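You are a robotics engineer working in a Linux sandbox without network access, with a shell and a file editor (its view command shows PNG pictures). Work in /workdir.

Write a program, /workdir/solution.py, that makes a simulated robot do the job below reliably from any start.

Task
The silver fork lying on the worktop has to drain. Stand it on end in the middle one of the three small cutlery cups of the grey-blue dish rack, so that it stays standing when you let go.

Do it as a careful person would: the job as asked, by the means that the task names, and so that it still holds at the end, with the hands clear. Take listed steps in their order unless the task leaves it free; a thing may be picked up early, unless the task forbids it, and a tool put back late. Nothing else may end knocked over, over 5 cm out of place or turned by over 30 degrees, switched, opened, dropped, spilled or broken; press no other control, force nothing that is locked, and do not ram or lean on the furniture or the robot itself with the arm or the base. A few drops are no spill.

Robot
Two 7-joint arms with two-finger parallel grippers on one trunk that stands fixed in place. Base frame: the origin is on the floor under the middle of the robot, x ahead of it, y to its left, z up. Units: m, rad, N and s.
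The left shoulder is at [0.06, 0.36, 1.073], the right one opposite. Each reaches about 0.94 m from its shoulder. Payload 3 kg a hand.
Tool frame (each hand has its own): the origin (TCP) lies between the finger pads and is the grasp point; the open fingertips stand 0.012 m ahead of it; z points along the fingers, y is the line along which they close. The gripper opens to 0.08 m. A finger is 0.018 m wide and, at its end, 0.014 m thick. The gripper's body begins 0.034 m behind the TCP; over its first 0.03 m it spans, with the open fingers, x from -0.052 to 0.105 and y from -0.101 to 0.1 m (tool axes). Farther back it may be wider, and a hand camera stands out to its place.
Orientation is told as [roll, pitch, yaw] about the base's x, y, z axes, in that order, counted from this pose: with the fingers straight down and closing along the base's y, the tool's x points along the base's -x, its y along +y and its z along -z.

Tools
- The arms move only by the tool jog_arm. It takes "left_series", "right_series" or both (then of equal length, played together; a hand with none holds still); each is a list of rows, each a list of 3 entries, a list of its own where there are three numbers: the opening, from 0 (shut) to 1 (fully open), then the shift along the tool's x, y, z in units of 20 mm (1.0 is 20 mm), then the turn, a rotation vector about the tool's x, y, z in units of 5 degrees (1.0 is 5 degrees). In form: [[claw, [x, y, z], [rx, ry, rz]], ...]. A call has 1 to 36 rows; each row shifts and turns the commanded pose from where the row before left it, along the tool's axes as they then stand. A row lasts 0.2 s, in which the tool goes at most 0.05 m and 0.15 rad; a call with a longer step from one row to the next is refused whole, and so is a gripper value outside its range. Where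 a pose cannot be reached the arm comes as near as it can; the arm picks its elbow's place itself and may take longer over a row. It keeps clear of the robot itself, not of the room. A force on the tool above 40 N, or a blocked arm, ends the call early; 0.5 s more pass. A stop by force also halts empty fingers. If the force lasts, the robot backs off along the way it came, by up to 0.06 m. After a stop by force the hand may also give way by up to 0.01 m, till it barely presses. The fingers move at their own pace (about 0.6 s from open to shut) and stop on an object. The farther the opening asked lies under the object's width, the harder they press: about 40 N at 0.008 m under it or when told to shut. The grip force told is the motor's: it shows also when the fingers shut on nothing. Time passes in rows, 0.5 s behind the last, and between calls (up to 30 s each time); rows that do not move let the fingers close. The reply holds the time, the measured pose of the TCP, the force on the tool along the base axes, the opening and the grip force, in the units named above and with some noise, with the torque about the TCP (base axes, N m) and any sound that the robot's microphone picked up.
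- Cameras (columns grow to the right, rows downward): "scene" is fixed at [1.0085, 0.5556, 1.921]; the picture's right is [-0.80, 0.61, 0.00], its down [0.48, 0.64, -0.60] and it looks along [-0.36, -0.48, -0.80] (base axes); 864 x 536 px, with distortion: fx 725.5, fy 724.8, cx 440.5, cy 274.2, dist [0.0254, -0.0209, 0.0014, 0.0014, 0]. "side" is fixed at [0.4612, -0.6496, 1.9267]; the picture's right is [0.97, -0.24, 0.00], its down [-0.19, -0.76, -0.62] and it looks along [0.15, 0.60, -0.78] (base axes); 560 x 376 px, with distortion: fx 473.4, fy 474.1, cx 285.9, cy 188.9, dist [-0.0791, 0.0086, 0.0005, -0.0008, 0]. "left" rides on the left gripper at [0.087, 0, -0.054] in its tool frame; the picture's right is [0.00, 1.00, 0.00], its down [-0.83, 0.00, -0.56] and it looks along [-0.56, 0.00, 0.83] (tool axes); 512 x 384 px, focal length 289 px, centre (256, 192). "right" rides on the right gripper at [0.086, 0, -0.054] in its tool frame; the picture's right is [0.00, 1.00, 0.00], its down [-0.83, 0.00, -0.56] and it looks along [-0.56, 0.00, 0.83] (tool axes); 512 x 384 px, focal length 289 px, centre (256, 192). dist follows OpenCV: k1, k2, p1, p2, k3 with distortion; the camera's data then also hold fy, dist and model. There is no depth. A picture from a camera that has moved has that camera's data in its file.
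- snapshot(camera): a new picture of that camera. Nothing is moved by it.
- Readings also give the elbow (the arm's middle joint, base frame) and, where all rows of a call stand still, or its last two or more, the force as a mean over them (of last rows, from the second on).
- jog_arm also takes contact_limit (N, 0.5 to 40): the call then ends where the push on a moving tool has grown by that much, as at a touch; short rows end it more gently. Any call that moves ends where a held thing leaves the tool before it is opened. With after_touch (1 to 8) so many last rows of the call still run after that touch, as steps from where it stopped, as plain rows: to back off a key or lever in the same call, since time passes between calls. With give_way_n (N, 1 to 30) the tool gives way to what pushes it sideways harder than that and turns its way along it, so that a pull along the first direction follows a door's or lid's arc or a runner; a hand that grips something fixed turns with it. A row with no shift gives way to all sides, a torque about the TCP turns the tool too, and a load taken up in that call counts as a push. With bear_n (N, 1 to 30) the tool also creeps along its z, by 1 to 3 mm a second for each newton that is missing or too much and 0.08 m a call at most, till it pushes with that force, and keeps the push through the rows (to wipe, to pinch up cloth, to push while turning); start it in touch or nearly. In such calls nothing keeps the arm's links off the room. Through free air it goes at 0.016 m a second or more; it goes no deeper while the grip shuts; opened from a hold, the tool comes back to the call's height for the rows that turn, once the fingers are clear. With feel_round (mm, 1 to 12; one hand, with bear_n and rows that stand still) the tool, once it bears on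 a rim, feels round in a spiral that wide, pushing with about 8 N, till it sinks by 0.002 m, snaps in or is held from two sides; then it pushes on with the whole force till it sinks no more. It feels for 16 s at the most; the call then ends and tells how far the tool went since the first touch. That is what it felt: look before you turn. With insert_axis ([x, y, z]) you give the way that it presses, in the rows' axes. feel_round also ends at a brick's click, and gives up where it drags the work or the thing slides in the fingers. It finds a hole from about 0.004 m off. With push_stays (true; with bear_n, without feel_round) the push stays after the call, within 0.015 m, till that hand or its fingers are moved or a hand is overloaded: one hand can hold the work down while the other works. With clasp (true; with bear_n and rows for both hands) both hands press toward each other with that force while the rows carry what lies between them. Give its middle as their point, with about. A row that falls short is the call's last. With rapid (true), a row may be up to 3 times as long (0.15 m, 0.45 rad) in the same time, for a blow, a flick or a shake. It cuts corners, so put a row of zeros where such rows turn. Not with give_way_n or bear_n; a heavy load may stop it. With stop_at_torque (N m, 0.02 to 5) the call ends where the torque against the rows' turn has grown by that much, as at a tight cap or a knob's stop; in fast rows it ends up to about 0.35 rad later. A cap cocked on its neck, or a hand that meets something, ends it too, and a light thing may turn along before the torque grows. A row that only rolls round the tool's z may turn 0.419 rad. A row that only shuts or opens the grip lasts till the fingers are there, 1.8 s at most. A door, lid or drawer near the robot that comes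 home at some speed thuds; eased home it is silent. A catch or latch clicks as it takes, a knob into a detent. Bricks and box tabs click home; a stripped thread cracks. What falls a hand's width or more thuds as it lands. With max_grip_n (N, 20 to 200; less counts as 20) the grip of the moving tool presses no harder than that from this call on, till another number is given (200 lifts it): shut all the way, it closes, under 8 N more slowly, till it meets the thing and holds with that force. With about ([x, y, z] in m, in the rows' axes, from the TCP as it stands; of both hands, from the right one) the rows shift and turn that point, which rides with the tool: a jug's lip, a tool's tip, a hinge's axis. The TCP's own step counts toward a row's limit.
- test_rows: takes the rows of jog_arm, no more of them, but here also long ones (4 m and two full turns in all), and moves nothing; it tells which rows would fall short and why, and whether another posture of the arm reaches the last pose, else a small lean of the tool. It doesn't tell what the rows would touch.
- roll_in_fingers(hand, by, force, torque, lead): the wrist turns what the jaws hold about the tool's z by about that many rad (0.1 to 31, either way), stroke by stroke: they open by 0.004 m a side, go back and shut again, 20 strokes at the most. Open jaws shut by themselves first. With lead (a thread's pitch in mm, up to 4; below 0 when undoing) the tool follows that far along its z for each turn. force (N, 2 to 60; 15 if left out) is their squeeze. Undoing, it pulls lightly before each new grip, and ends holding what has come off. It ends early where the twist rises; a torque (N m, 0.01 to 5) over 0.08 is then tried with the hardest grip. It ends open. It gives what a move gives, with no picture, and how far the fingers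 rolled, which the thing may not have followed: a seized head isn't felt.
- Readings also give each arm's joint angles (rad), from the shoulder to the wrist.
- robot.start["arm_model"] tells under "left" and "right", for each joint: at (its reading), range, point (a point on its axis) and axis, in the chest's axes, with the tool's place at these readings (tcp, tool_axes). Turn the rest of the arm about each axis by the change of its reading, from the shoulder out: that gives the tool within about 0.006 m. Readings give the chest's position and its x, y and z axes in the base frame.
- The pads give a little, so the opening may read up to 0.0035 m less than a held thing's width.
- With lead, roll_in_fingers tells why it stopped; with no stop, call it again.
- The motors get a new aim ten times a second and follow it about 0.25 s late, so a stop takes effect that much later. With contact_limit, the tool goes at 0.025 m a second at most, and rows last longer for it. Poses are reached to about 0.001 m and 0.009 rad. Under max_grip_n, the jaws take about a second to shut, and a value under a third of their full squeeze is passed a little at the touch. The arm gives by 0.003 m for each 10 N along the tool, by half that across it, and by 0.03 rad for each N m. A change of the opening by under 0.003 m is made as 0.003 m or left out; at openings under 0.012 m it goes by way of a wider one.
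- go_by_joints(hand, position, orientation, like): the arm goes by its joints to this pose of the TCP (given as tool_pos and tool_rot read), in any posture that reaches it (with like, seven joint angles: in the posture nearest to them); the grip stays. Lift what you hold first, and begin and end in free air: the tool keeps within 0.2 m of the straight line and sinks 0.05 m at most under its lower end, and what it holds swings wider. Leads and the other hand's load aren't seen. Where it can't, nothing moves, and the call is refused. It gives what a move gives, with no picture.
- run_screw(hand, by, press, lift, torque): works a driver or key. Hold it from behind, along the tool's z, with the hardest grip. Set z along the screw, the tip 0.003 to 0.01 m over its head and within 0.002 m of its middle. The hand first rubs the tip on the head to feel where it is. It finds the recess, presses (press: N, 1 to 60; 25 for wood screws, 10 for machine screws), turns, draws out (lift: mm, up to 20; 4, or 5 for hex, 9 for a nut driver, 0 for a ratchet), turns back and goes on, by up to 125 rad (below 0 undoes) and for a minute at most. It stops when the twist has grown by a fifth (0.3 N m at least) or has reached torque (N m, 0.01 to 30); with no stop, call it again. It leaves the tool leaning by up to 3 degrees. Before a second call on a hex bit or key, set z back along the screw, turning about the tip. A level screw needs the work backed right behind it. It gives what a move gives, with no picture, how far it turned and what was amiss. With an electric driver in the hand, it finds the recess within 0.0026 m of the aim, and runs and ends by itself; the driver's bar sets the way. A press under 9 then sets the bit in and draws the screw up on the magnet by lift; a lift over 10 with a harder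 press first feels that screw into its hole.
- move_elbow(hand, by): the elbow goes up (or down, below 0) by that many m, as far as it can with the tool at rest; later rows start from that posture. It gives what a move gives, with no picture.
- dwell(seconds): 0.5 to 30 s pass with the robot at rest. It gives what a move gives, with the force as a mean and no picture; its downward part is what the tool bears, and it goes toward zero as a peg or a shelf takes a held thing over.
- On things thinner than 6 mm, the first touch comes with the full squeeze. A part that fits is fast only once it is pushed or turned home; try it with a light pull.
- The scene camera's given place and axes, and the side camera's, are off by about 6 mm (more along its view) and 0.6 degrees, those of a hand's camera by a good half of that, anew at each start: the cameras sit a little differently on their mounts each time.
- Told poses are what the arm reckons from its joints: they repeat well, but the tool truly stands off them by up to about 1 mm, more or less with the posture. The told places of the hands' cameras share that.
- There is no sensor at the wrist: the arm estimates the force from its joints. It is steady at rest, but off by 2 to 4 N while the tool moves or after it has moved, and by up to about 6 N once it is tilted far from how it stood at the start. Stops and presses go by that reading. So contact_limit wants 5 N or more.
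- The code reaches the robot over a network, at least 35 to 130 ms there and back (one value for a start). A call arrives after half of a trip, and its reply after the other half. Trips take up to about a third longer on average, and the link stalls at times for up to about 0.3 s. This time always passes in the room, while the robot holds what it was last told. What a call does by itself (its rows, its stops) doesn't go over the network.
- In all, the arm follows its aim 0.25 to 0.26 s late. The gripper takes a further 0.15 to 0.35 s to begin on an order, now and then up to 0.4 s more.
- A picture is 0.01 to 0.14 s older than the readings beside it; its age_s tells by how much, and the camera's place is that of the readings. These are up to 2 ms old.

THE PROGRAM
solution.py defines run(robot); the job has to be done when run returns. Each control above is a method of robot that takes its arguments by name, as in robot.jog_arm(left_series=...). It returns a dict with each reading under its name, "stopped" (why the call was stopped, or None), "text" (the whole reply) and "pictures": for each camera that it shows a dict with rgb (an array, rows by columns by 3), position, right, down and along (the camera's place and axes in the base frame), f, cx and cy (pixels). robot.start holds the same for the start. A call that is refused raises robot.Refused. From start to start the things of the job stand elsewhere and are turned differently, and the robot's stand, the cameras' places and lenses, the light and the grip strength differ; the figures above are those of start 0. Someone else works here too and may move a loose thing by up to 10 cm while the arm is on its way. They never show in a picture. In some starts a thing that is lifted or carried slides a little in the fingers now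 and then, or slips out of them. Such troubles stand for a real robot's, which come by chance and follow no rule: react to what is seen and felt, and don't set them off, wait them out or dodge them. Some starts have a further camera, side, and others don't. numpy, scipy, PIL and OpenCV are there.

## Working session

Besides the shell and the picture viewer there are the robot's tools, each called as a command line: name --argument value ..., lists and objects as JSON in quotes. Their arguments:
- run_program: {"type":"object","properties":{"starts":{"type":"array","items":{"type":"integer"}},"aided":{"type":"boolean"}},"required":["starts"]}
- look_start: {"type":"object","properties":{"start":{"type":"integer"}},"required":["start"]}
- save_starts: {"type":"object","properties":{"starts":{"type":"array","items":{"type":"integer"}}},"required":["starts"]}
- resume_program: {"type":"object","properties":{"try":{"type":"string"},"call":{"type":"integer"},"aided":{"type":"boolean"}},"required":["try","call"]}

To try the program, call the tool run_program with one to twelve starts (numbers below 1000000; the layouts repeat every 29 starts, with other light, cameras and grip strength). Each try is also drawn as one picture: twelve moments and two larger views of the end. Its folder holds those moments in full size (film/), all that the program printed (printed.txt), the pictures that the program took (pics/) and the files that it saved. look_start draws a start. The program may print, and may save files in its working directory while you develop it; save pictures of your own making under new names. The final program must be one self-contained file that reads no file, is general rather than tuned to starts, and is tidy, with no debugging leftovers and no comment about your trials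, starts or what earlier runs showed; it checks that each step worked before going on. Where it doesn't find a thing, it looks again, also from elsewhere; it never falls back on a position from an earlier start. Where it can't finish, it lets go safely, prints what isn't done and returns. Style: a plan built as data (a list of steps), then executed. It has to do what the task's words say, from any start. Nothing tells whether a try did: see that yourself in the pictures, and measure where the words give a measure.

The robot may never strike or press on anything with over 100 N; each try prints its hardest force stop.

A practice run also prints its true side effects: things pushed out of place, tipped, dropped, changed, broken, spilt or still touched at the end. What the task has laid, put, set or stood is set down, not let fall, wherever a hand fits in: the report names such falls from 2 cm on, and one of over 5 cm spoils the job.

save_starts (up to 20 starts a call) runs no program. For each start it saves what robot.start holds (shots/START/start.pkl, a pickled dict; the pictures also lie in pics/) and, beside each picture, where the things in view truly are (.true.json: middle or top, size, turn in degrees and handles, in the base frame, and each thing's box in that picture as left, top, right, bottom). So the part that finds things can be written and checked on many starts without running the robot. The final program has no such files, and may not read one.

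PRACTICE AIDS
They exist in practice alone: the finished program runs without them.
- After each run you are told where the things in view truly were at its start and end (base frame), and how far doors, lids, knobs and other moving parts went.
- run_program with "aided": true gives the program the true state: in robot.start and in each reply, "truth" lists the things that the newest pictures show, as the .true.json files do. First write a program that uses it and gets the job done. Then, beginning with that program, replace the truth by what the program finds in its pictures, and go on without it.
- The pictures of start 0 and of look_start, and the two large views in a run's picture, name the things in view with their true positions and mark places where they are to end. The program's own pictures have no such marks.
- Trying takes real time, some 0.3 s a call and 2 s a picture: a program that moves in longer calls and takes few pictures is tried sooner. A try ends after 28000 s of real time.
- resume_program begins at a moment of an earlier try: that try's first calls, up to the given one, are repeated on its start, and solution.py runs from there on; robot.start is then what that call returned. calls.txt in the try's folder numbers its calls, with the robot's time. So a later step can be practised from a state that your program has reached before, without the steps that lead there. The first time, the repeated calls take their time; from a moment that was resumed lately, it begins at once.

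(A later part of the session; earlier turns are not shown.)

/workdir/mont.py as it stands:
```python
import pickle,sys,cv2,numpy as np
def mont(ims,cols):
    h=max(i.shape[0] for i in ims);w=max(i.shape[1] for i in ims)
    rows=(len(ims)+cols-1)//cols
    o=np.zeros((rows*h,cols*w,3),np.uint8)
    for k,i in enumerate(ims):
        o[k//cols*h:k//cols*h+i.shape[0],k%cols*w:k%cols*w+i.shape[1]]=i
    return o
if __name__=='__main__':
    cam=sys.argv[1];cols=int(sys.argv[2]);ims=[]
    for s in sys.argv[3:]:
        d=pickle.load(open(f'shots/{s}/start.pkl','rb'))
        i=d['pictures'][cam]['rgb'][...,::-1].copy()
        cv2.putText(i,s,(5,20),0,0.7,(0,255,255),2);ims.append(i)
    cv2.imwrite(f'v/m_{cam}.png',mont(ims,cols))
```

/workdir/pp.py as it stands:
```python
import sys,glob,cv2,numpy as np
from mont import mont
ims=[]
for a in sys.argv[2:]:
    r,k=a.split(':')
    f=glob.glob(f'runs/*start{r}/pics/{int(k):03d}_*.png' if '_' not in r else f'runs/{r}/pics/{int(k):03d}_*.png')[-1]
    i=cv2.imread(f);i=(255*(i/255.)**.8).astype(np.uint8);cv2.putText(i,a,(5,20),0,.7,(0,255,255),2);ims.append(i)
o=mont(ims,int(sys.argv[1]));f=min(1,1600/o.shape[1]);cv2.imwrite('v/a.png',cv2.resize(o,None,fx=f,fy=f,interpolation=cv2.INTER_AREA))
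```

run_program --starts '[148,149,150,151,152,153,154,155,156,157,158,159]'

```text
start 148: the program ran to its end; ended at 129 s after 76 calls; force stops 0; side effects: none; picture: runs/030_start148/film.png
truly, at the start (base frame, m): fork middle [0.661, 0.009, 0.911], turned -12.0 degrees; second cutlery cup top [0.648, 0.226, 0.903], turned -90.0 degrees; spoon middle [0.67, -0.25, 0.909], turned 0.0 degrees; dish rack middle [0.854, 0.232, 0.943], turned -90.0 degrees; toaster middle [0.882, -0.295, 0.993], turned -90.0 degrees; waste knob middle [0.649, 0.551, 0.91], turned to 70.0 degrees (shut 0.0, open 70.0)
truly, at the end (base frame, m): fork middle [0.668, 0.229, 0.996], turned -175.0 degrees; second cutlery cup top [0.648, 0.227, 0.903], turned -90.0 degrees; dish rack middle [0.854, 0.232, 0.943], turned -90.0 degrees
truly, parts that move: waste knob turns from 0 (shut) to 70 (open) degrees: 70 at the start, 70 to 70 on the way, 70 at the end
Setback: the fingers did not meet the fork.
The fork stands in the middle cup.

start 149: the program ran to its end; ended at 113 s after 69 calls; force stops 0; side effects: none; picture: runs/030_start149/film.png
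truly, at the start (base frame, m): fork middle [0.704, -0.139, 0.911], turned 103.0 degrees; second cutlery cup top [0.698, 0.176, 0.903], turned -90.0 degrees; spoon middle [0.72, -0.3, 0.909], turned 0.0 degrees; waste knob middle [0.699, 0.501, 0.91], turned to 70.0 degrees (shut 0.0, open 70.0); dish rack middle [0.904, 0.181, 0.943], turned -90.0 degrees
truly, at the end (base frame, m): fork middle [0.718, 0.178, 0.996], turned -173.0 degrees; second cutlery cup top [0.698, 0.176, 0.903], turned -90.0 degrees; dish rack middle [0.904, 0.181, 0.943], turned -90.0 degrees
truly, parts that move: waste knob turns from 0 (shut) to 70 (open) degrees: 70 at the start, 70 to 70 on the way, 70 at the end
Setback: the fork is no longer where it lay.
The fork stands in the middle cup.

start 150: the program ran to its end; ended at 133 s after 81 calls; force stops 0; side effects: none; picture: runs/030_start150/film.png
truly, at the start (base frame, m): fork middle [0.773, -0.094, 0.911], turned -67.0 degrees; second cutlery cup top [0.648, 0.176, 0.903], turned -90.0 degrees; spoon middle [0.67, -0.3, 0.909], turned 0.0 degrees; toaster middle [0.882, -0.345, 0.993], turned -90.0 degrees; toaster lever middle [0.882, -0.397, 1.011], slid to -0.0 (shut 0.0, open 0.056); waste knob middle [0.649, 0.501, 0.91], turned to 70.0 degrees (shut 0.0, open 70.0)
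truly, at the end (base frame, m): fork middle [0.668, 0.181, 0.996], turned -174.0 degrees; second cutlery cup top [0.648, 0.176, 0.903], turned -90.0 degrees; dish rack middle [0.854, 0.181, 0.943], turned -90.0 degrees; waste knob middle [0.649, 0.501, 0.91], turned to 70.0 degrees (shut 0.0, open 70.0)
truly, parts that move: toaster lever slides from 0 (shut) to 56 (open) mm: -0 at the start, -0 to -0 on the way, -0 at the end; waste knob turns from 0 (shut) to 70 (open) degrees: 70 at the start, 70 to 70 on the way, 70 at the end
Setback: the fork slipped out of the fingers.
Setback: the fork slipped out of the fingers.
The fork stands in the middle cup.

start 151: the program ran to its end; ended at 67 s after 41 calls; force stops 0; side effects: none; picture: runs/030_start151/film.png
truly, at the start (base frame, m): fork middle [0.868, -0.122, 0.911], turned -14.0 degrees; second cutlery cup top [0.748, 0.176, 0.903], turned -90.0 degrees; waste knob middle [0.749, 0.501, 0.91], turned to 70.0 degrees (shut 0.0, open 70.0); spoon middle [0.77, -0.3, 0.909], turned 0.0 degrees
truly, at the end (base frame, m): fork middle [0.768, 0.18, 0.996], turned -176.0 degrees; dish rack middle [0.954, 0.181, 0.943], turned -90.0 degrees; waste knob middle [0.749, 0.501, 0.91], turned to 70.0 degrees (shut 0.0, open 70.0)
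truly, parts that move: waste knob turns from 0 (shut) to 70 (open) degrees: 70 at the start, 70 to 70 on the way, 70 at the end; toaster lever slides from 0 (shut) to 56 (open) mm: -0 at the start, -0 to -0 on the way, -0 at the end
The fork stands in the middle cup.

start 152: the program ran to its end; ended at 155 s after 84 calls; force stops 0; side effects: none; picture: runs/030_start152/film.png
truly, at the start (base frame, m): fork middle [0.8, -0.073, 0.911], turned 41.0 degrees; second cutlery cup top [0.698, 0.176, 0.903], turned -90.0 degrees; spoon middle [0.72, -0.3, 0.909], turned 0.0 degrees; toaster middle [0.932, -0.345, 0.993], turned -90.0 degrees; toaster lever middle [0.932, -0.396, 1.011], slid to -0.0 (shut 0.0, open 0.056); dish rack middle [0.904, 0.182, 0.943], turned -90.0 degrees; waste knob middle [0.699, 0.501, 0.91], turned to 70.0 degrees (shut 0.0, open 70.0)
truly, at the end (base frame, m): fork middle [0.718, 0.18, 0.996], turned -173.0 degrees; second cutlery cup top [0.698, 0.177, 0.903], turned -90.0 degrees; dish rack middle [0.904, 0.182, 0.943], turned -90.0 degrees
truly, parts that move: toaster lever slides from 0 (shut) to 56 (open) mm: -0 at the start, -0 to -0 on the way, -0 at the end; waste knob turns from 0 (shut) to 70 (open) degrees: 70 at the start, 70 to 70 on the way, 70 at the end; browning dial turns from 0 (shut) to 240 (open) degrees: 60 at the start, 60 to 60 on the way, 60 at the end
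Setback: the fork slipped out of the fingers.
The fork stands in the middle cup.

start 153: the program ran to its end; ended at 151 s after 94 calls; force stops 0; side effects: none; picture: runs/030_start153/film.png
truly, at the start (base frame, m): fork middle [0.677, 0.006, 0.911], turned -159.0 degrees; second cutlery cup top [0.698, 0.226, 0.903], turned -90.0 degrees; spoon middle [0.72, -0.25, 0.909], turned 0.0 degrees; toaster middle [0.932, -0.295, 0.993], turned -90.0 degrees; toaster lever middle [0.932, -0.347, 1.011], slid to -0.0 (shut 0.0, open 0.056); waste knob middle [0.699, 0.551, 0.91], turned to 70.0 degrees (shut 0.0, open 70.0)
truly, at the end (base frame, m): fork middle [0.718, 0.224, 0.996], turned 176.0 degrees; second cutlery cup top [0.698, 0.226, 0.903], turned -90.0 degrees; dish rack middle [0.904, 0.231, 0.943], turned -90.0 degrees
truly, parts that move: toaster lever slides from 0 (shut) to 56 (open) mm: -0 at the start, -0 to -0 on the way, -0 at the end; waste knob turns from 0 (shut) to 70 (open) degrees: 70 at the start, 70 to 70 on the way, 70 at the end
Setback: the fork is no longer where it lay.
Setback: the fork slipped out of the fingers.
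Setback: the fork slipped out of the fingers.
The fork stands in the middle cup.

start 154: the program ran to its end; ended at 113 s after 66 calls; force stops 0; side effects: none; picture: runs/030_start154/film.png
truly, at the start (base frame, m): fork middle [0.727, -0.259, 0.911], turned -158.0 degrees; second cutlery cup top [0.698, 0.126, 0.903], turned -90.0 degrees; spoon middle [0.72, -0.35, 0.909], turned 0.0 degrees; toaster middle [0.932, -0.395, 0.993], turned -90.0 degrees; toaster lever middle [0.932, -0.446, 1.011], slid to -0.0 (shut 0.0, open 0.056); dish rack middle [0.904, 0.132, 0.943], turned -90.0 degrees
truly, at the end (base frame, m): fork middle [0.718, 0.132, 0.996], turned -174.0 degrees; dish rack middle [0.904, 0.131, 0.943], turned -90.0 degrees
truly, parts that move: toaster lever slides from 0 (shut) to 56 (open) mm: -0 at the start, -0 to -0 on the way, -0 at the end; waste knob turns from 0 (shut) to 70 (open) degrees: 70 at the start, 70 to 70 on the way, 70 at the end; right pan cupboard door turns from 0 (shut) to 88 (open) degrees: 0 at the start, 0 to 0 on the way, 0 at the end
Setback: the fork is no longer where it lay.
The fork stands in the middle cup.

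start 155: the program ran to its end; ended at 61 s after 39 calls; force stops 0; side effects: none; picture: runs/030_start155/film.png
truly, at the start (base frame, m): fork middle [0.649, -0.073, 0.911], turned -81.0 degrees; second cutlery cup top [0.648, 0.226, 0.903], turned -90.0 degrees; spoon middle [0.67, -0.25, 0.909], turned 0.0 degrees; dish rack middle [0.854, 0.231, 0.943], turned -90.0 degrees; waste knob middle [0.649, 0.551, 0.91], turned to 70.0 degrees (shut 0.0, open 70.0); toaster middle [0.882, -0.295, 0.993], turned -90.0 degrees
truly, at the end (base frame, m): fork middle [0.668, 0.229, 0.996], turned -179.0 degrees; second cutlery cup top [0.648, 0.226, 0.903], turned -90.0 degrees; dish rack middle [0.854, 0.231, 0.943], turned -90.0 degrees; waste knob middle [0.649, 0.551, 0.91], turned to 70.0 degrees (shut 0.0, open 70.0)
truly, parts that move: waste knob turns from 0 (shut) to 70 (open) degrees: 70 at the start, 70 to 70 on the way, 70 at the end
The fork stands in the middle cup.

start 156: the program ran to its end; ended at 98 s after 60 calls; force stops 0; side effects: none; picture: runs/030_start156/film.png
truly, at the start (base frame, m): fork middle [0.709, -0.05, 0.911], turned -23.0 degrees; second cutlery cup top [0.648, 0.226, 0.903], turned -90.0 degrees; spoon middle [0.67, -0.25, 0.909], turned 0.0 degrees; dish rack middle [0.854, 0.231, 0.943], turned -90.0 degrees; waste knob middle [0.649, 0.551, 0.91], turned to 70.0 degrees (shut 0.0, open 70.0); toaster middle [0.882, -0.295, 0.993], turned -90.0 degrees
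truly, at the end (base frame, m): fork middle [0.668, 0.228, 0.996], turned -173.0 degrees; second cutlery cup top [0.648, 0.226, 0.903], turned -90.0 degrees; dish rack middle [0.854, 0.231, 0.943], turned -90.0 degrees; waste knob middle [0.649, 0.551, 0.91], turned to 70.0 degrees (shut 0.0, open 70.0)
truly, parts that move: waste knob turns from 0 (shut) to 70 (open) degrees: 70 at the start, 70 to 70 on the way, 70 at the end
The fork stands in the middle cup.

start 157: the program ran to its end; ended at 71 s after 43 calls; force stops 0; side effects: none; picture: runs/030_start157/film.png
truly, at the start (base frame, m): fork middle [0.744, -0.168, 0.911], turned 25.0 degrees; second cutlery cup top [0.698, 0.176, 0.903], turned -90.0 degrees; spoon middle [0.72, -0.3, 0.909], turned 0.0 degrees; toaster middle [0.932, -0.345, 0.993], turned -90.0 degrees; toaster lever middle [0.932, -0.397, 1.011], slid to -0.0 (shut 0.0, open 0.056); waste knob middle [0.699, 0.501, 0.91], turned to 70.0 degrees (shut 0.0, open 70.0)
truly, at the end (base frame, m): fork middle [0.718, 0.178, 0.996], turned -173.0 degrees; second cutlery cup top [0.698, 0.176, 0.903], turned -90.0 degrees; dish rack middle [0.904, 0.181, 0.943], turned -90.0 degrees; waste knob middle [0.699, 0.501, 0.91], turned to 70.0 degrees (shut 0.0, open 70.0)
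truly, parts that move: toaster lever slides from 0 (shut) to 56 (open) mm: -0 at the start, -0 to -0 on the way, -0 at the end; waste knob turns from 0 (shut) to 70 (open) degrees: 70 at the start, 70 to 70 on the way, 70 at the end; right pan cupboard door turns from 0 (shut) to 88 (open) degrees: 0 at the start, 0 to 0 on the way, 0 at the end
The fork stands in the middle cup.

start 158: the program ran to its end; ended at 106 s after 60 calls; force stops 0; side effects: none; picture: runs/030_start158/film.png
truly, at the start (base frame, m): fork middle [0.732, -0.185, 0.911], turned 12.0 degrees; second cutlery cup top [0.698, 0.176, 0.903], turned -90.0 degrees; spoon middle [0.72, -0.3, 0.909], turned 0.0 degrees; dish rack middle [0.904, 0.182, 0.943], turned -90.0 degrees; toaster middle [0.932, -0.345, 0.993], turned -90.0 degrees; toaster lever middle [0.932, -0.396, 1.011], slid to -0.0 (shut 0.0, open 0.056); waste knob middle [0.699, 0.501, 0.91], turned to 70.0 degrees (shut 0.0, open 70.0)
truly, at the end (base frame, m): fork middle [0.718, 0.18, 0.996], turned -175.0 degrees; second cutlery cup top [0.698, 0.176, 0.903], turned -90.0 degrees; dish rack middle [0.904, 0.181, 0.943], turned -90.0 degrees
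truly, parts that move: toaster lever slides from 0 (shut) to 56 (open) mm: -0 at the start, -0 to -0 on the way, -0 at the end; waste knob turns from 0 (shut) to 70 (open) degrees: 70 at the start, 70 to 70 on the way, 70 at the end; browning dial turns from 0 (shut) to 240 (open) degrees: 60 at the start, 60 to 60 on the way, 60 at the end
Setback: the fork is no longer where it lay.
The fork stands in the middle cup.

start 159: the program ran to its end; ended at 86 s after 53 calls; force stops 0; side effects: none; picture: runs/030_start159/film.png
truly, at the start (base frame, m): fork middle [0.588, -0.095, 0.911], turned -81.0 degrees; second cutlery cup top [0.648, 0.176, 0.903], turned -90.0 degrees; spoon middle [0.67, -0.3, 0.909], turned 0.0 degrees; toaster middle [0.882, -0.345, 0.993], turned -90.0 degrees; toaster lever middle [0.882, -0.397, 1.011], slid to -0.0 (shut 0.0, open 0.056); dish rack middle [0.854, 0.181, 0.943], turned -90.0 degrees; waste knob middle [0.649, 0.501, 0.91], turned to 70.0 degrees (shut 0.0, open 70.0); browning dial middle [0.882, -0.489, 0.945], turned to 60.0 degrees (shut 0.0, open 240.0)
truly, at the end (base frame, m): fork middle [0.668, 0.178, 0.996], turned -179.0 degrees; second cutlery cup top [0.648, 0.176, 0.903], turned -90.0 degrees; dish rack middle [0.854, 0.181, 0.943], turned -90.0 degrees; waste knob middle [0.649, 0.501, 0.91], turned to 70.0 degrees (shut 0.0, open 70.0)
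truly, parts that move: toaster lever slides from 0 (shut) to 56 (open) mm: -0 at the start, -0 to -0 on the way, -0 at the end; waste knob turns from 0 (shut) to 70 (open) degrees: 70 at the start, 70 to 70 on the way, 70 at the end; browning dial turns from 0 (shut) to 240 (open) degrees: 60 at the start, 60 to 60 on the way, 60 at the end
Setback: the fork is no longer where it lay.
The fork stands in the middle cup.
```

run_program --starts '[160,161,162,163,164,165,166,167,168,169,170,171]'

```text
start 160: the program ran to its end; ended at 109 s after 70 calls; force stops 0; side effects: none; picture: runs/031_start160/film.png
truly, at the start (base frame, m): fork middle [0.858, -0.116, 0.911], turned -171.0 degrees; second cutlery cup top [0.648, 0.226, 0.903], turned -90.0 degrees; waste knob middle [0.649, 0.551, 0.91], turned to 70.0 degrees (shut 0.0, open 70.0); dish rack middle [0.854, 0.231, 0.943], turned -90.0 degrees; spoon middle [0.67, -0.25, 0.909], turned 0.0 degrees; toaster middle [0.882, -0.295, 0.993], turned -90.0 degrees
truly, at the end (base frame, m): fork middle [0.668, 0.228, 0.996], turned -173.0 degrees; dish rack middle [0.854, 0.231, 0.943], turned -90.0 degrees
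truly, parts that move: waste knob turns from 0 (shut) to 70 (open) degrees: 70 at the start, 70 to 70 on the way, 70 at the end; toaster lever slides from 0 (shut) to 56 (open) mm: -0 at the start, -0 to -0 on the way, -0 at the end; right pan cupboard door turns from 0 (shut) to 88 (open) degrees: 0 at the start, 0 to 0 on the way, 0 at the end
The fork stands in the middle cup.

start 161: the program ran to its end; ended at 94 s after 63 calls; force stops 0; side effects: none; picture: runs/031_start161/film.png
truly, at the start (base frame, m): fork middle [0.783, -0.085, 0.911], turned -108.0 degrees; second cutlery cup top [0.698, 0.226, 0.903], turned -90.0 degrees; waste knob middle [0.699, 0.551, 0.91], turned to 70.0 degrees (shut 0.0, open 70.0); spoon middle [0.72, -0.25, 0.909], turned 0.0 degrees; dish rack middle [0.904, 0.231, 0.943], turned -90.0 degrees
truly, at the end (base frame, m): fork middle [0.718, 0.231, 0.996], turned -174.0 degrees; dish rack middle [0.904, 0.231, 0.943], turned -90.0 degrees
truly, parts that move: waste knob turns from 0 (shut) to 70 (open) degrees: 70 at the start, 70 to 70 on the way, 70 at the end
The fork stands in the middle cup.

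start 162: the program ran to its end; ended at 63 s after 43 calls; force stops 0; side effects: none; picture: runs/031_start162/film.png
truly, at the start (base frame, m): fork middle [0.756, -0.093, 0.911], turned -10.0 degrees; second cutlery cup top [0.748, 0.226, 0.903], turned -90.0 degrees; spoon middle [0.77, -0.25, 0.909], turned 0.0 degrees; dish rack middle [0.954, 0.231, 0.943], turned -90.0 degrees; waste knob middle [0.749, 0.551, 0.91], turned to 70.0 degrees (shut 0.0, open 70.0)
truly, at the end (base frame, m): fork middle [0.768, 0.228, 0.996], turned -177.0 degrees; second cutlery cup top [0.748, 0.226, 0.903], turned -90.0 degrees; dish rack middle [0.954, 0.231, 0.943], turned -90.0 degrees
truly, parts that move: waste knob turns from 0 (shut) to 70 (open) degrees: 70 at the start, 70 to 70 on the way, 70 at the end; toaster lever slides from 0 (shut) to 56 (open) mm: -0 at the start, -0 to -0 on the way, -0 at the end
The fork stands in the middle cup.

start 163: the program ran to its end; ended at 56 s after 39 calls; force stops 0; side effects: none; picture: runs/031_start163/film.png
truly, at the start (base frame, m): fork middle [0.649, -0.126, 0.911], turned 129.0 degrees; second cutlery cup top [0.698, 0.176, 0.903], turned -90.0 degrees; spoon middle [0.72, -0.3, 0.909], turned 0.0 degrees; waste knob middle [0.699, 0.501, 0.91], turned to 70.0 degrees (shut 0.0, open 70.0); dish rack middle [0.904, 0.181, 0.943], turned -90.0 degrees; toaster middle [0.932, -0.345, 0.993], turned -90.0 degrees; toaster lever middle [0.932, -0.397, 1.011], slid to -0.0 (shut 0.0, open 0.056)
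truly, at the end (base frame, m): fork middle [0.718, 0.182, 0.996], turned -173.0 degrees; second cutlery cup top [0.698, 0.176, 0.903], turned -90.0 degrees; dish rack middle [0.904, 0.181, 0.943], turned -90.0 degrees
truly, parts that move: waste knob turns from 0 (shut) to 70 (open) degrees: 70 at the start, 70 to 70 on the way, 70 at the end; toaster lever slides from 0 (shut) to 56 (open) mm: -0 at the start, -0 to -0 on the way, -0 at the end; right pan cupboard door turns from 0 (shut) to 88 (open) degrees: 0 at the start, 0 to 0 on the way, 0 at the end
The fork stands in the middle cup.

start 164: the program ran to its end; ended at 87 s after 59 calls; force stops 0; side effects: none; picture: runs/031_start164/film.png
truly, at the start (base frame, m): fork middle [0.739, -0.271, 0.911], turned -162.0 degrees; second cutlery cup top [0.698, 0.126, 0.903], turned -90.0 degrees; spoon middle [0.72, -0.35, 0.909], turned 0.0 degrees; waste knob middle [0.699, 0.451, 0.91], turned to 70.0 degrees (shut 0.0, open 70.0); dish rack middle [0.904, 0.132, 0.943], turned -90.0 degrees
truly, at the end (base frame, m): fork middle [0.718, 0.13, 0.996], turned -172.0 degrees; dish rack middle [0.904, 0.132, 0.943], turned -90.0 degrees; waste knob middle [0.699, 0.451, 0.91], turned to 70.0 degrees (shut 0.0, open 70.0)
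truly, parts that move: waste knob turns from 0 (shut) to 70 (open) degrees: 70 at the start, 70 to 70 on the way, 70 at the end; toaster lever slides from 0 (shut) to 56 (open) mm: -0 at the start, -0 to -0 on the way, -0 at the end; browning dial turns from 0 (shut) to 240 (open) degrees: 60 at the start, 60 to 60 on the way, 60 at the end; right pan cupboard door turns from 0 (shut) to 88 (open) degrees: 0 at the start, 0 to 0 on the way, 0 at the end
The fork stands in the middle cup.

start 165: the program ran to its end; ended at 99 s after 63 calls; force stops 0; side effects: none; picture: runs/031_start165/film.png
truly, at the start (base frame, m): fork middle [0.818, -0.119, 0.911], turned 153.0 degrees; second cutlery cup top [0.698, 0.176, 0.903], turned -90.0 degrees; spoon middle [0.72, -0.3, 0.909], turned 0.0 degrees; dish rack middle [0.904, 0.181, 0.943], turned -90.0 degrees; waste knob middle [0.699, 0.501, 0.91], turned to 70.0 degrees (shut 0.0, open 70.0)
truly, at the end (base frame, m): fork middle [0.718, 0.18, 0.996], turned -173.0 degrees; second cutlery cup top [0.698, 0.176, 0.903], turned -90.0 degrees; dish rack middle [0.904, 0.181, 0.943], turned -90.0 degrees; waste knob middle [0.699, 0.501, 0.91], turned to 70.0 degrees (shut 0.0, open 70.0)
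truly, parts that move: waste knob turns from 0 (shut) to 70 (open) degrees: 70 at the start, 70 to 70 on the way, 70 at the end; toaster lever slides from 0 (shut) to 56 (open) mm: -0 at the start, -0 to -0 on the way, -0 at the end
The fork stands in the middle cup.

start 166: the program ran to its end; ended at 60 s after 39 calls; force stops 0; side effects: none; picture: runs/031_start166/film.png
truly, at the start (base frame, m): fork middle [0.654, -0.207, 0.911], turned -59.0 degrees; second cutlery cup top [0.648, 0.126, 0.903], turned -90.0 degrees; spoon middle [0.67, -0.35, 0.909], turned 0.0 degrees; waste knob middle [0.649, 0.451, 0.91], turned to 70.0 degrees (shut 0.0, open 70.0); dish rack middle [0.854, 0.132, 0.943], turned -90.0 degrees; toaster middle [0.882, -0.395, 0.993], turned -90.0 degrees; toaster lever middle [0.882, -0.446, 1.011], slid to -0.0 (shut 0.0, open 0.056); browning dial middle [0.882, -0.539, 0.945], turned to 60.0 degrees (shut 0.0, open 240.0)
truly, at the end (base frame, m): fork middle [0.668, 0.132, 0.996], turned -173.0 degrees; second cutlery cup top [0.648, 0.127, 0.903], turned -90.0 degrees; dish rack middle [0.854, 0.132, 0.943], turned -90.0 degrees; waste knob middle [0.649, 0.451, 0.91], turned to 70.0 degrees (shut 0.0, open 70.0)
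truly, parts that move: waste knob turns from 0 (shut) to 70 (open) degrees: 70 at the start, 70 to 70 on the way, 70 at the end; toaster lever slides from 0 (shut) to 56 (open) mm: -0 at the start, -0 to -0 on the way, -0 at the end; browning dial turns from 0 (shut) to 240 (open) degrees: 60 at the start, 60 to 60 on the way, 60 at the end
The fork stands in the middle cup.

start 167: the program ran to its end; ended at 55 s after 38 calls; force stops 0; side effects: none; picture: runs/031_start167/film.png
truly, at the start (base frame, m): fork middle [0.707, -0.166, 0.911], turned 76.0 degrees; second cutlery cup top [0.748, 0.176, 0.903], turned -90.0 degrees; spoon middle [0.77, -0.3, 0.909], turned 0.0 degrees; waste knob middle [0.749, 0.501, 0.91], turned to 70.0 degrees (shut 0.0, open 70.0); dish rack middle [0.954, 0.181, 0.943], turned -90.0 degrees
truly, at the end (base frame, m): fork middle [0.768, 0.179, 0.996], turned -174.0 degrees; dish rack middle [0.954, 0.181, 0.943], turned -90.0 degrees; waste knob middle [0.749, 0.501, 0.91], turned to 70.0 degrees (shut 0.0, open 70.0)
truly, parts that move: waste knob turns from 0 (shut) to 70 (open) degrees: 70 at the start, 70 to 70 on the way, 70 at the end; browning dial turns from 0 (shut) to 240 (open) degrees: 60 at the start, 60 to 60 on the way, 60 at the end; right pan cupboard door turns from 0 (shut) to 88 (open) degrees: 0 at the start, 0 to 0 on the way, 0 at the end
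The fork stands in the middle cup.

start 168: the program ran to its end; ended at 88 s after 59 calls; force stops 0; side effects: none; picture: runs/031_start168/film.png
truly, at the start (base frame, m): fork middle [0.658, -0.095, 0.911], turned -35.0 degrees; second cutlery cup top [0.698, 0.176, 0.903], turned -90.0 degrees; spoon middle [0.72, -0.3, 0.909], turned 0.0 degrees; toaster middle [0.932, -0.345, 0.993], turned -90.0 degrees
truly, at the end (base frame, m): fork middle [0.718, 0.18, 0.996], turned -173.0 degrees; dish rack middle [0.904, 0.181, 0.943], turned -90.0 degrees; waste knob middle [0.699, 0.501, 0.91], turned to 70.0 degrees (shut 0.0, open 70.0)
truly, parts that move: waste knob turns from 0 (shut) to 70 (open) degrees: 70 at the start, 70 to 70 on the way, 70 at the end
The fork stands in the middle cup.

start 169: the program ran to its end; ended at 109 s after 71 calls; force stops 0; side effects: none; picture: runs/031_start169/film.png
truly, at the start (base frame, m): fork middle [0.726, -0.152, 0.911], turned 177.0 degrees; second cutlery cup top [0.648, 0.176, 0.903], turned -90.0 degrees; spoon middle [0.67, -0.3, 0.909], turned 0.0 degrees; toaster middle [0.882, -0.345, 0.993], turned -90.0 degrees; toaster lever middle [0.882, -0.397, 1.011], slid to -0.0 (shut 0.0, open 0.056); dish rack middle [0.854, 0.181, 0.943], turned -90.0 degrees; waste knob middle [0.649, 0.501, 0.91], turned to 70.0 degrees (shut 0.0, open 70.0)
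truly, at the end (base frame, m): fork middle [0.668, 0.182, 0.996], turned -173.0 degrees; dish rack middle [0.854, 0.181, 0.943], turned -90.0 degrees
truly, parts that move: toaster lever slides from 0 (shut) to 56 (open) mm: -0 at the start, -0 to -0 on the way, -0 at the end; waste knob turns from 0 (shut) to 70 (open) degrees: 70 at the start, 70 to 70 on the way, 70 at the end
The fork stands in the middle cup.

start 170: the program ran to its end; ended at 56 s after 39 calls; force stops 0; side effects: none; picture: runs/031_start170/film.png
truly, at the start (base frame, m): fork middle [0.607, -0.187, 0.911], turned -71.0 degrees; spoon middle [0.67, -0.35, 0.909], turned 0.0 degrees; waste knob middle [0.649, 0.451, 0.91], turned to 70.0 degrees (shut 0.0, open 70.0); dish rack middle [0.854, 0.132, 0.943], turned -90.0 degrees; toaster middle [0.882, -0.395, 0.993], turned -90.0 degrees; toaster lever middle [0.882, -0.446, 1.011], slid to -0.0 (shut 0.0, open 0.056)
truly, at the end (base frame, m): fork middle [0.668, 0.13, 0.996], turned -173.0 degrees; dish rack middle [0.854, 0.132, 0.943], turned -90.0 degrees
truly, parts that move: waste knob turns from 0 (shut) to 70 (open) degrees: 70 at the start, 70 to 70 on the way, 70 at the end; toaster lever slides from 0 (shut) to 56 (open) mm: -0 at the start, -0 to -0 on the way, -0 at the end
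The fork stands in the middle cup.

start 171: the program ran to its end; ended at 179 s after 115 calls; force stops 0; side effects: none; picture: runs/031_start171/film.png
truly, at the start (base frame, m): fork middle [0.7, -0.151, 0.911], turned -64.0 degrees; second cutlery cup top [0.698, 0.126, 0.903], turned -90.0 degrees; spoon middle [0.72, -0.35, 0.909], turned 0.0 degrees; waste knob middle [0.699, 0.451, 0.91], turned to 70.0 degrees (shut 0.0, open 70.0); toaster middle [0.932, -0.395, 0.993], turned -90.0 degrees; toaster lever middle [0.932, -0.447, 1.011], slid to -0.0 (shut 0.0, open 0.056); dish rack middle [0.904, 0.131, 0.943], turned -90.0 degrees
truly, at the end (base frame, m): fork middle [0.718, 0.131, 0.996], turned -173.0 degrees; second cutlery cup top [0.698, 0.126, 0.903], turned -90.0 degrees; dish rack middle [0.904, 0.131, 0.943], turned -90.0 degrees; waste knob middle [0.699, 0.451, 0.91], turned to 70.0 degrees (shut 0.0, open 70.0)
truly, parts that move: waste knob turns from 0 (shut) to 70 (open) degrees: 70 at the start, 70 to 70 on the way, 70 at the end; toaster lever slides from 0 (shut) to 56 (open) mm: -0 at the start, -0 to -0 on the way, -0 at the end
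Setback: the fork slipped out of the fingers.
Setback: the fork slipped out of the fingers.
Setback: the fork slipped out of the fingers.
The fork stands in the middle cup.
```

```bash
cd /workdir; cat > ends.py <<'E'
import sys,glob,cv2,numpy as np
from mont import mont
ims=[]
for d in sorted(sum((glob.glob(f'runs/{p}_start*') for p in sys.argv[1:]),[])):
    f=sorted(glob.glob(d+'/pics/*_left.png'))[-1]
    i=cv2.imread(f);i=(255*(i/255.)**.75).astype(np.uint8)[20:320,100:420].copy();cv2.putText(i,d[-3:],(5,25),0,.8,(0,255,255),2);ims.append(i)
o=mont(ims,6);f=min(1,1600/o.shape[1]);cv2.imwrite('v/b.png',cv2.resize(o,None,fx=f,fy=f,interpolation=cv2.INTER_AREA))
E
python ends.py 030 031; ls runs/030_start148/pics | grep png | tr '\n' ' '; head -45 runs/030_start148/calls.txt | tr '\n' ';'
```

```text
000_left.png 000_right.png 000_scene.png 000_side.png 003_left.png 008_right.png 010_right.png 017_right.png 023_left.png 028_right.png 032_right.png 034_right.png 039_right.png 043_right.png 050_left.png 053_right.png 056_right.png 061_right.png 064_right.png 069_right.png 072_right.png 082_left.png 083_right.png 092_right.png 094_left.png 1 1.9 s jog_arm;2 3.6 s go_by_joints;3 3.6 s snapshot;4 6.5 s go_by_joints;5 8.3 s go_by_joints;6 9.6 s go_by_joints;7 9.7 s snapshot;8 11.3 s go_by_joints;9 11.4 s snapshot;10 20.9 s jog_arm;11 22.8 s go_by_joints;12 24.9 s go_by_joints;13 27.0 s go_by_joints;14 27.1 s snapshot;15 30.8 s jog_arm;16 33.6 s jog_arm;17 35.2 s jog_arm;18 37.2 s jog_arm;19 37.2 s snapshot;20 39.6 s go_by_joints;21 41.6 s go_by_joints;22 43.6 s go_by_joints;23 43.7 s snapshot;24 52.4 s jog_arm;25 53.9 s go_by_joints;26 54.0 s snapshot;27 57.1 s jog_arm;28 57.2 s snapshot;29 59.0 s jog_arm;30 61.4 s jog_arm;31 62.2 s jog_arm;32 62.3 s snapshot;33 64.5 s jog_arm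;34 65.7 s jog_arm;35 65.7 s snapshot;36 66.6 s go_by_joints;37 69.0 s jog_arm;38 70.6 s jog_arm;39 72.2 s jog_arm;40 74.0 s jog_arm;41 74.0 s snapshot;42 75.8 s go_by_joints;43 75.8 s snapshot;44 80.9 s go_by_joints;45 81.0 s snapshot;
```

View /workdir/v/b.png

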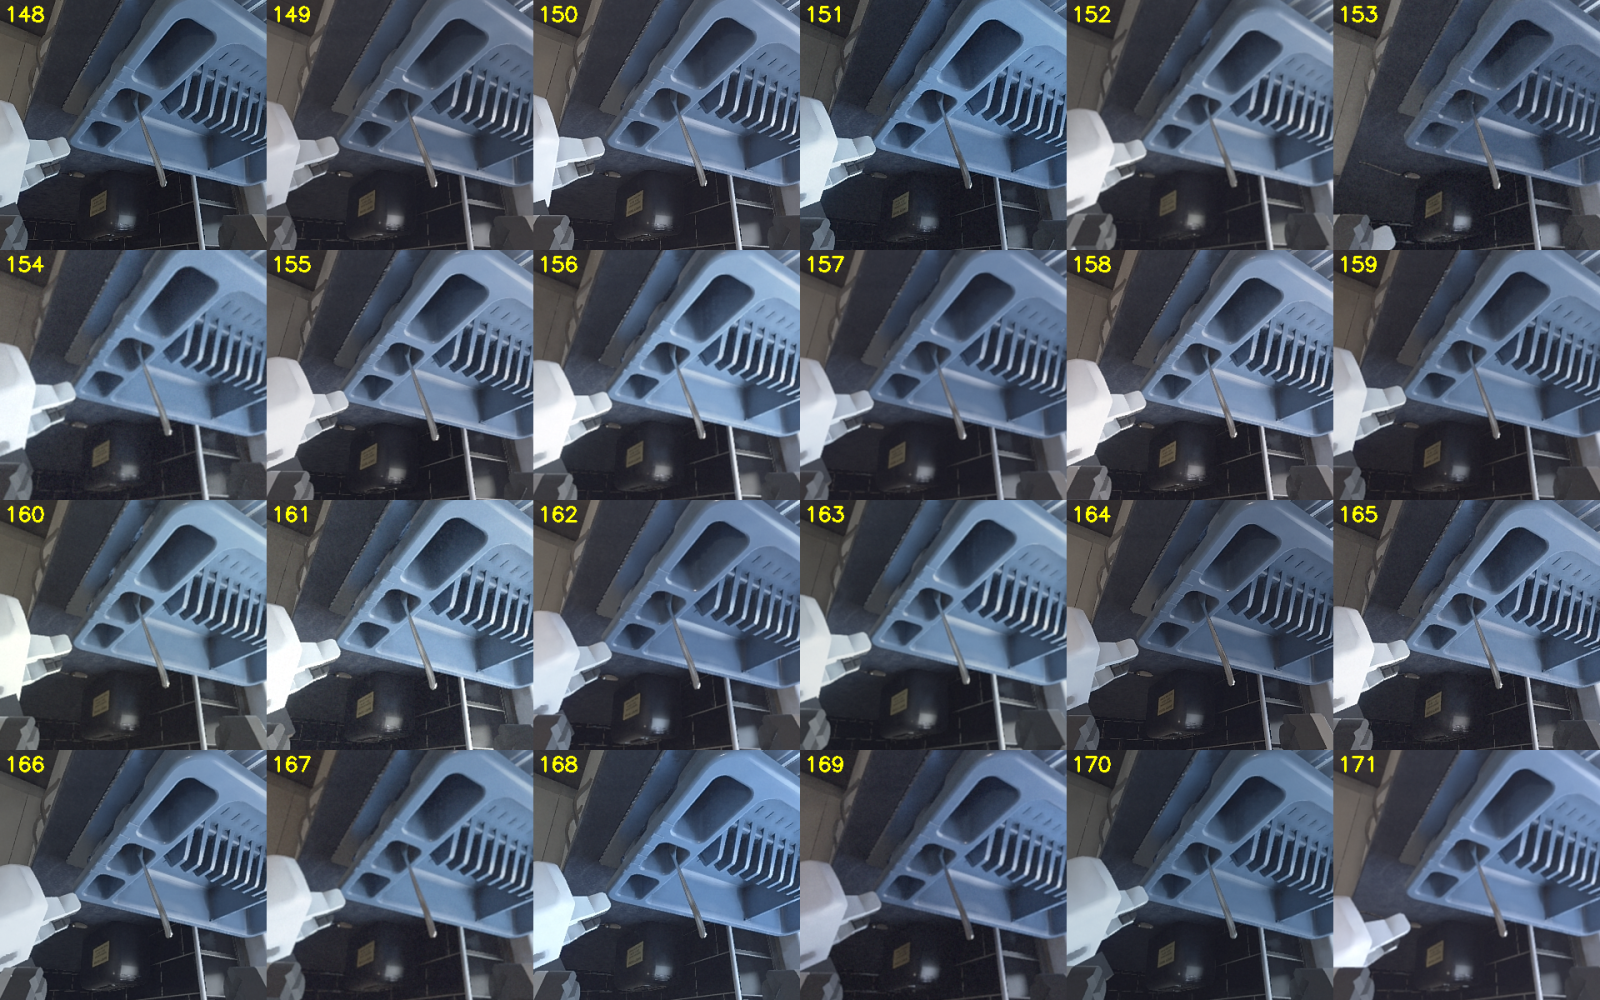

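```bash
cd /workdir; python pp.py 3 148:010 148:017 148:028
```

```text
(no output)
```

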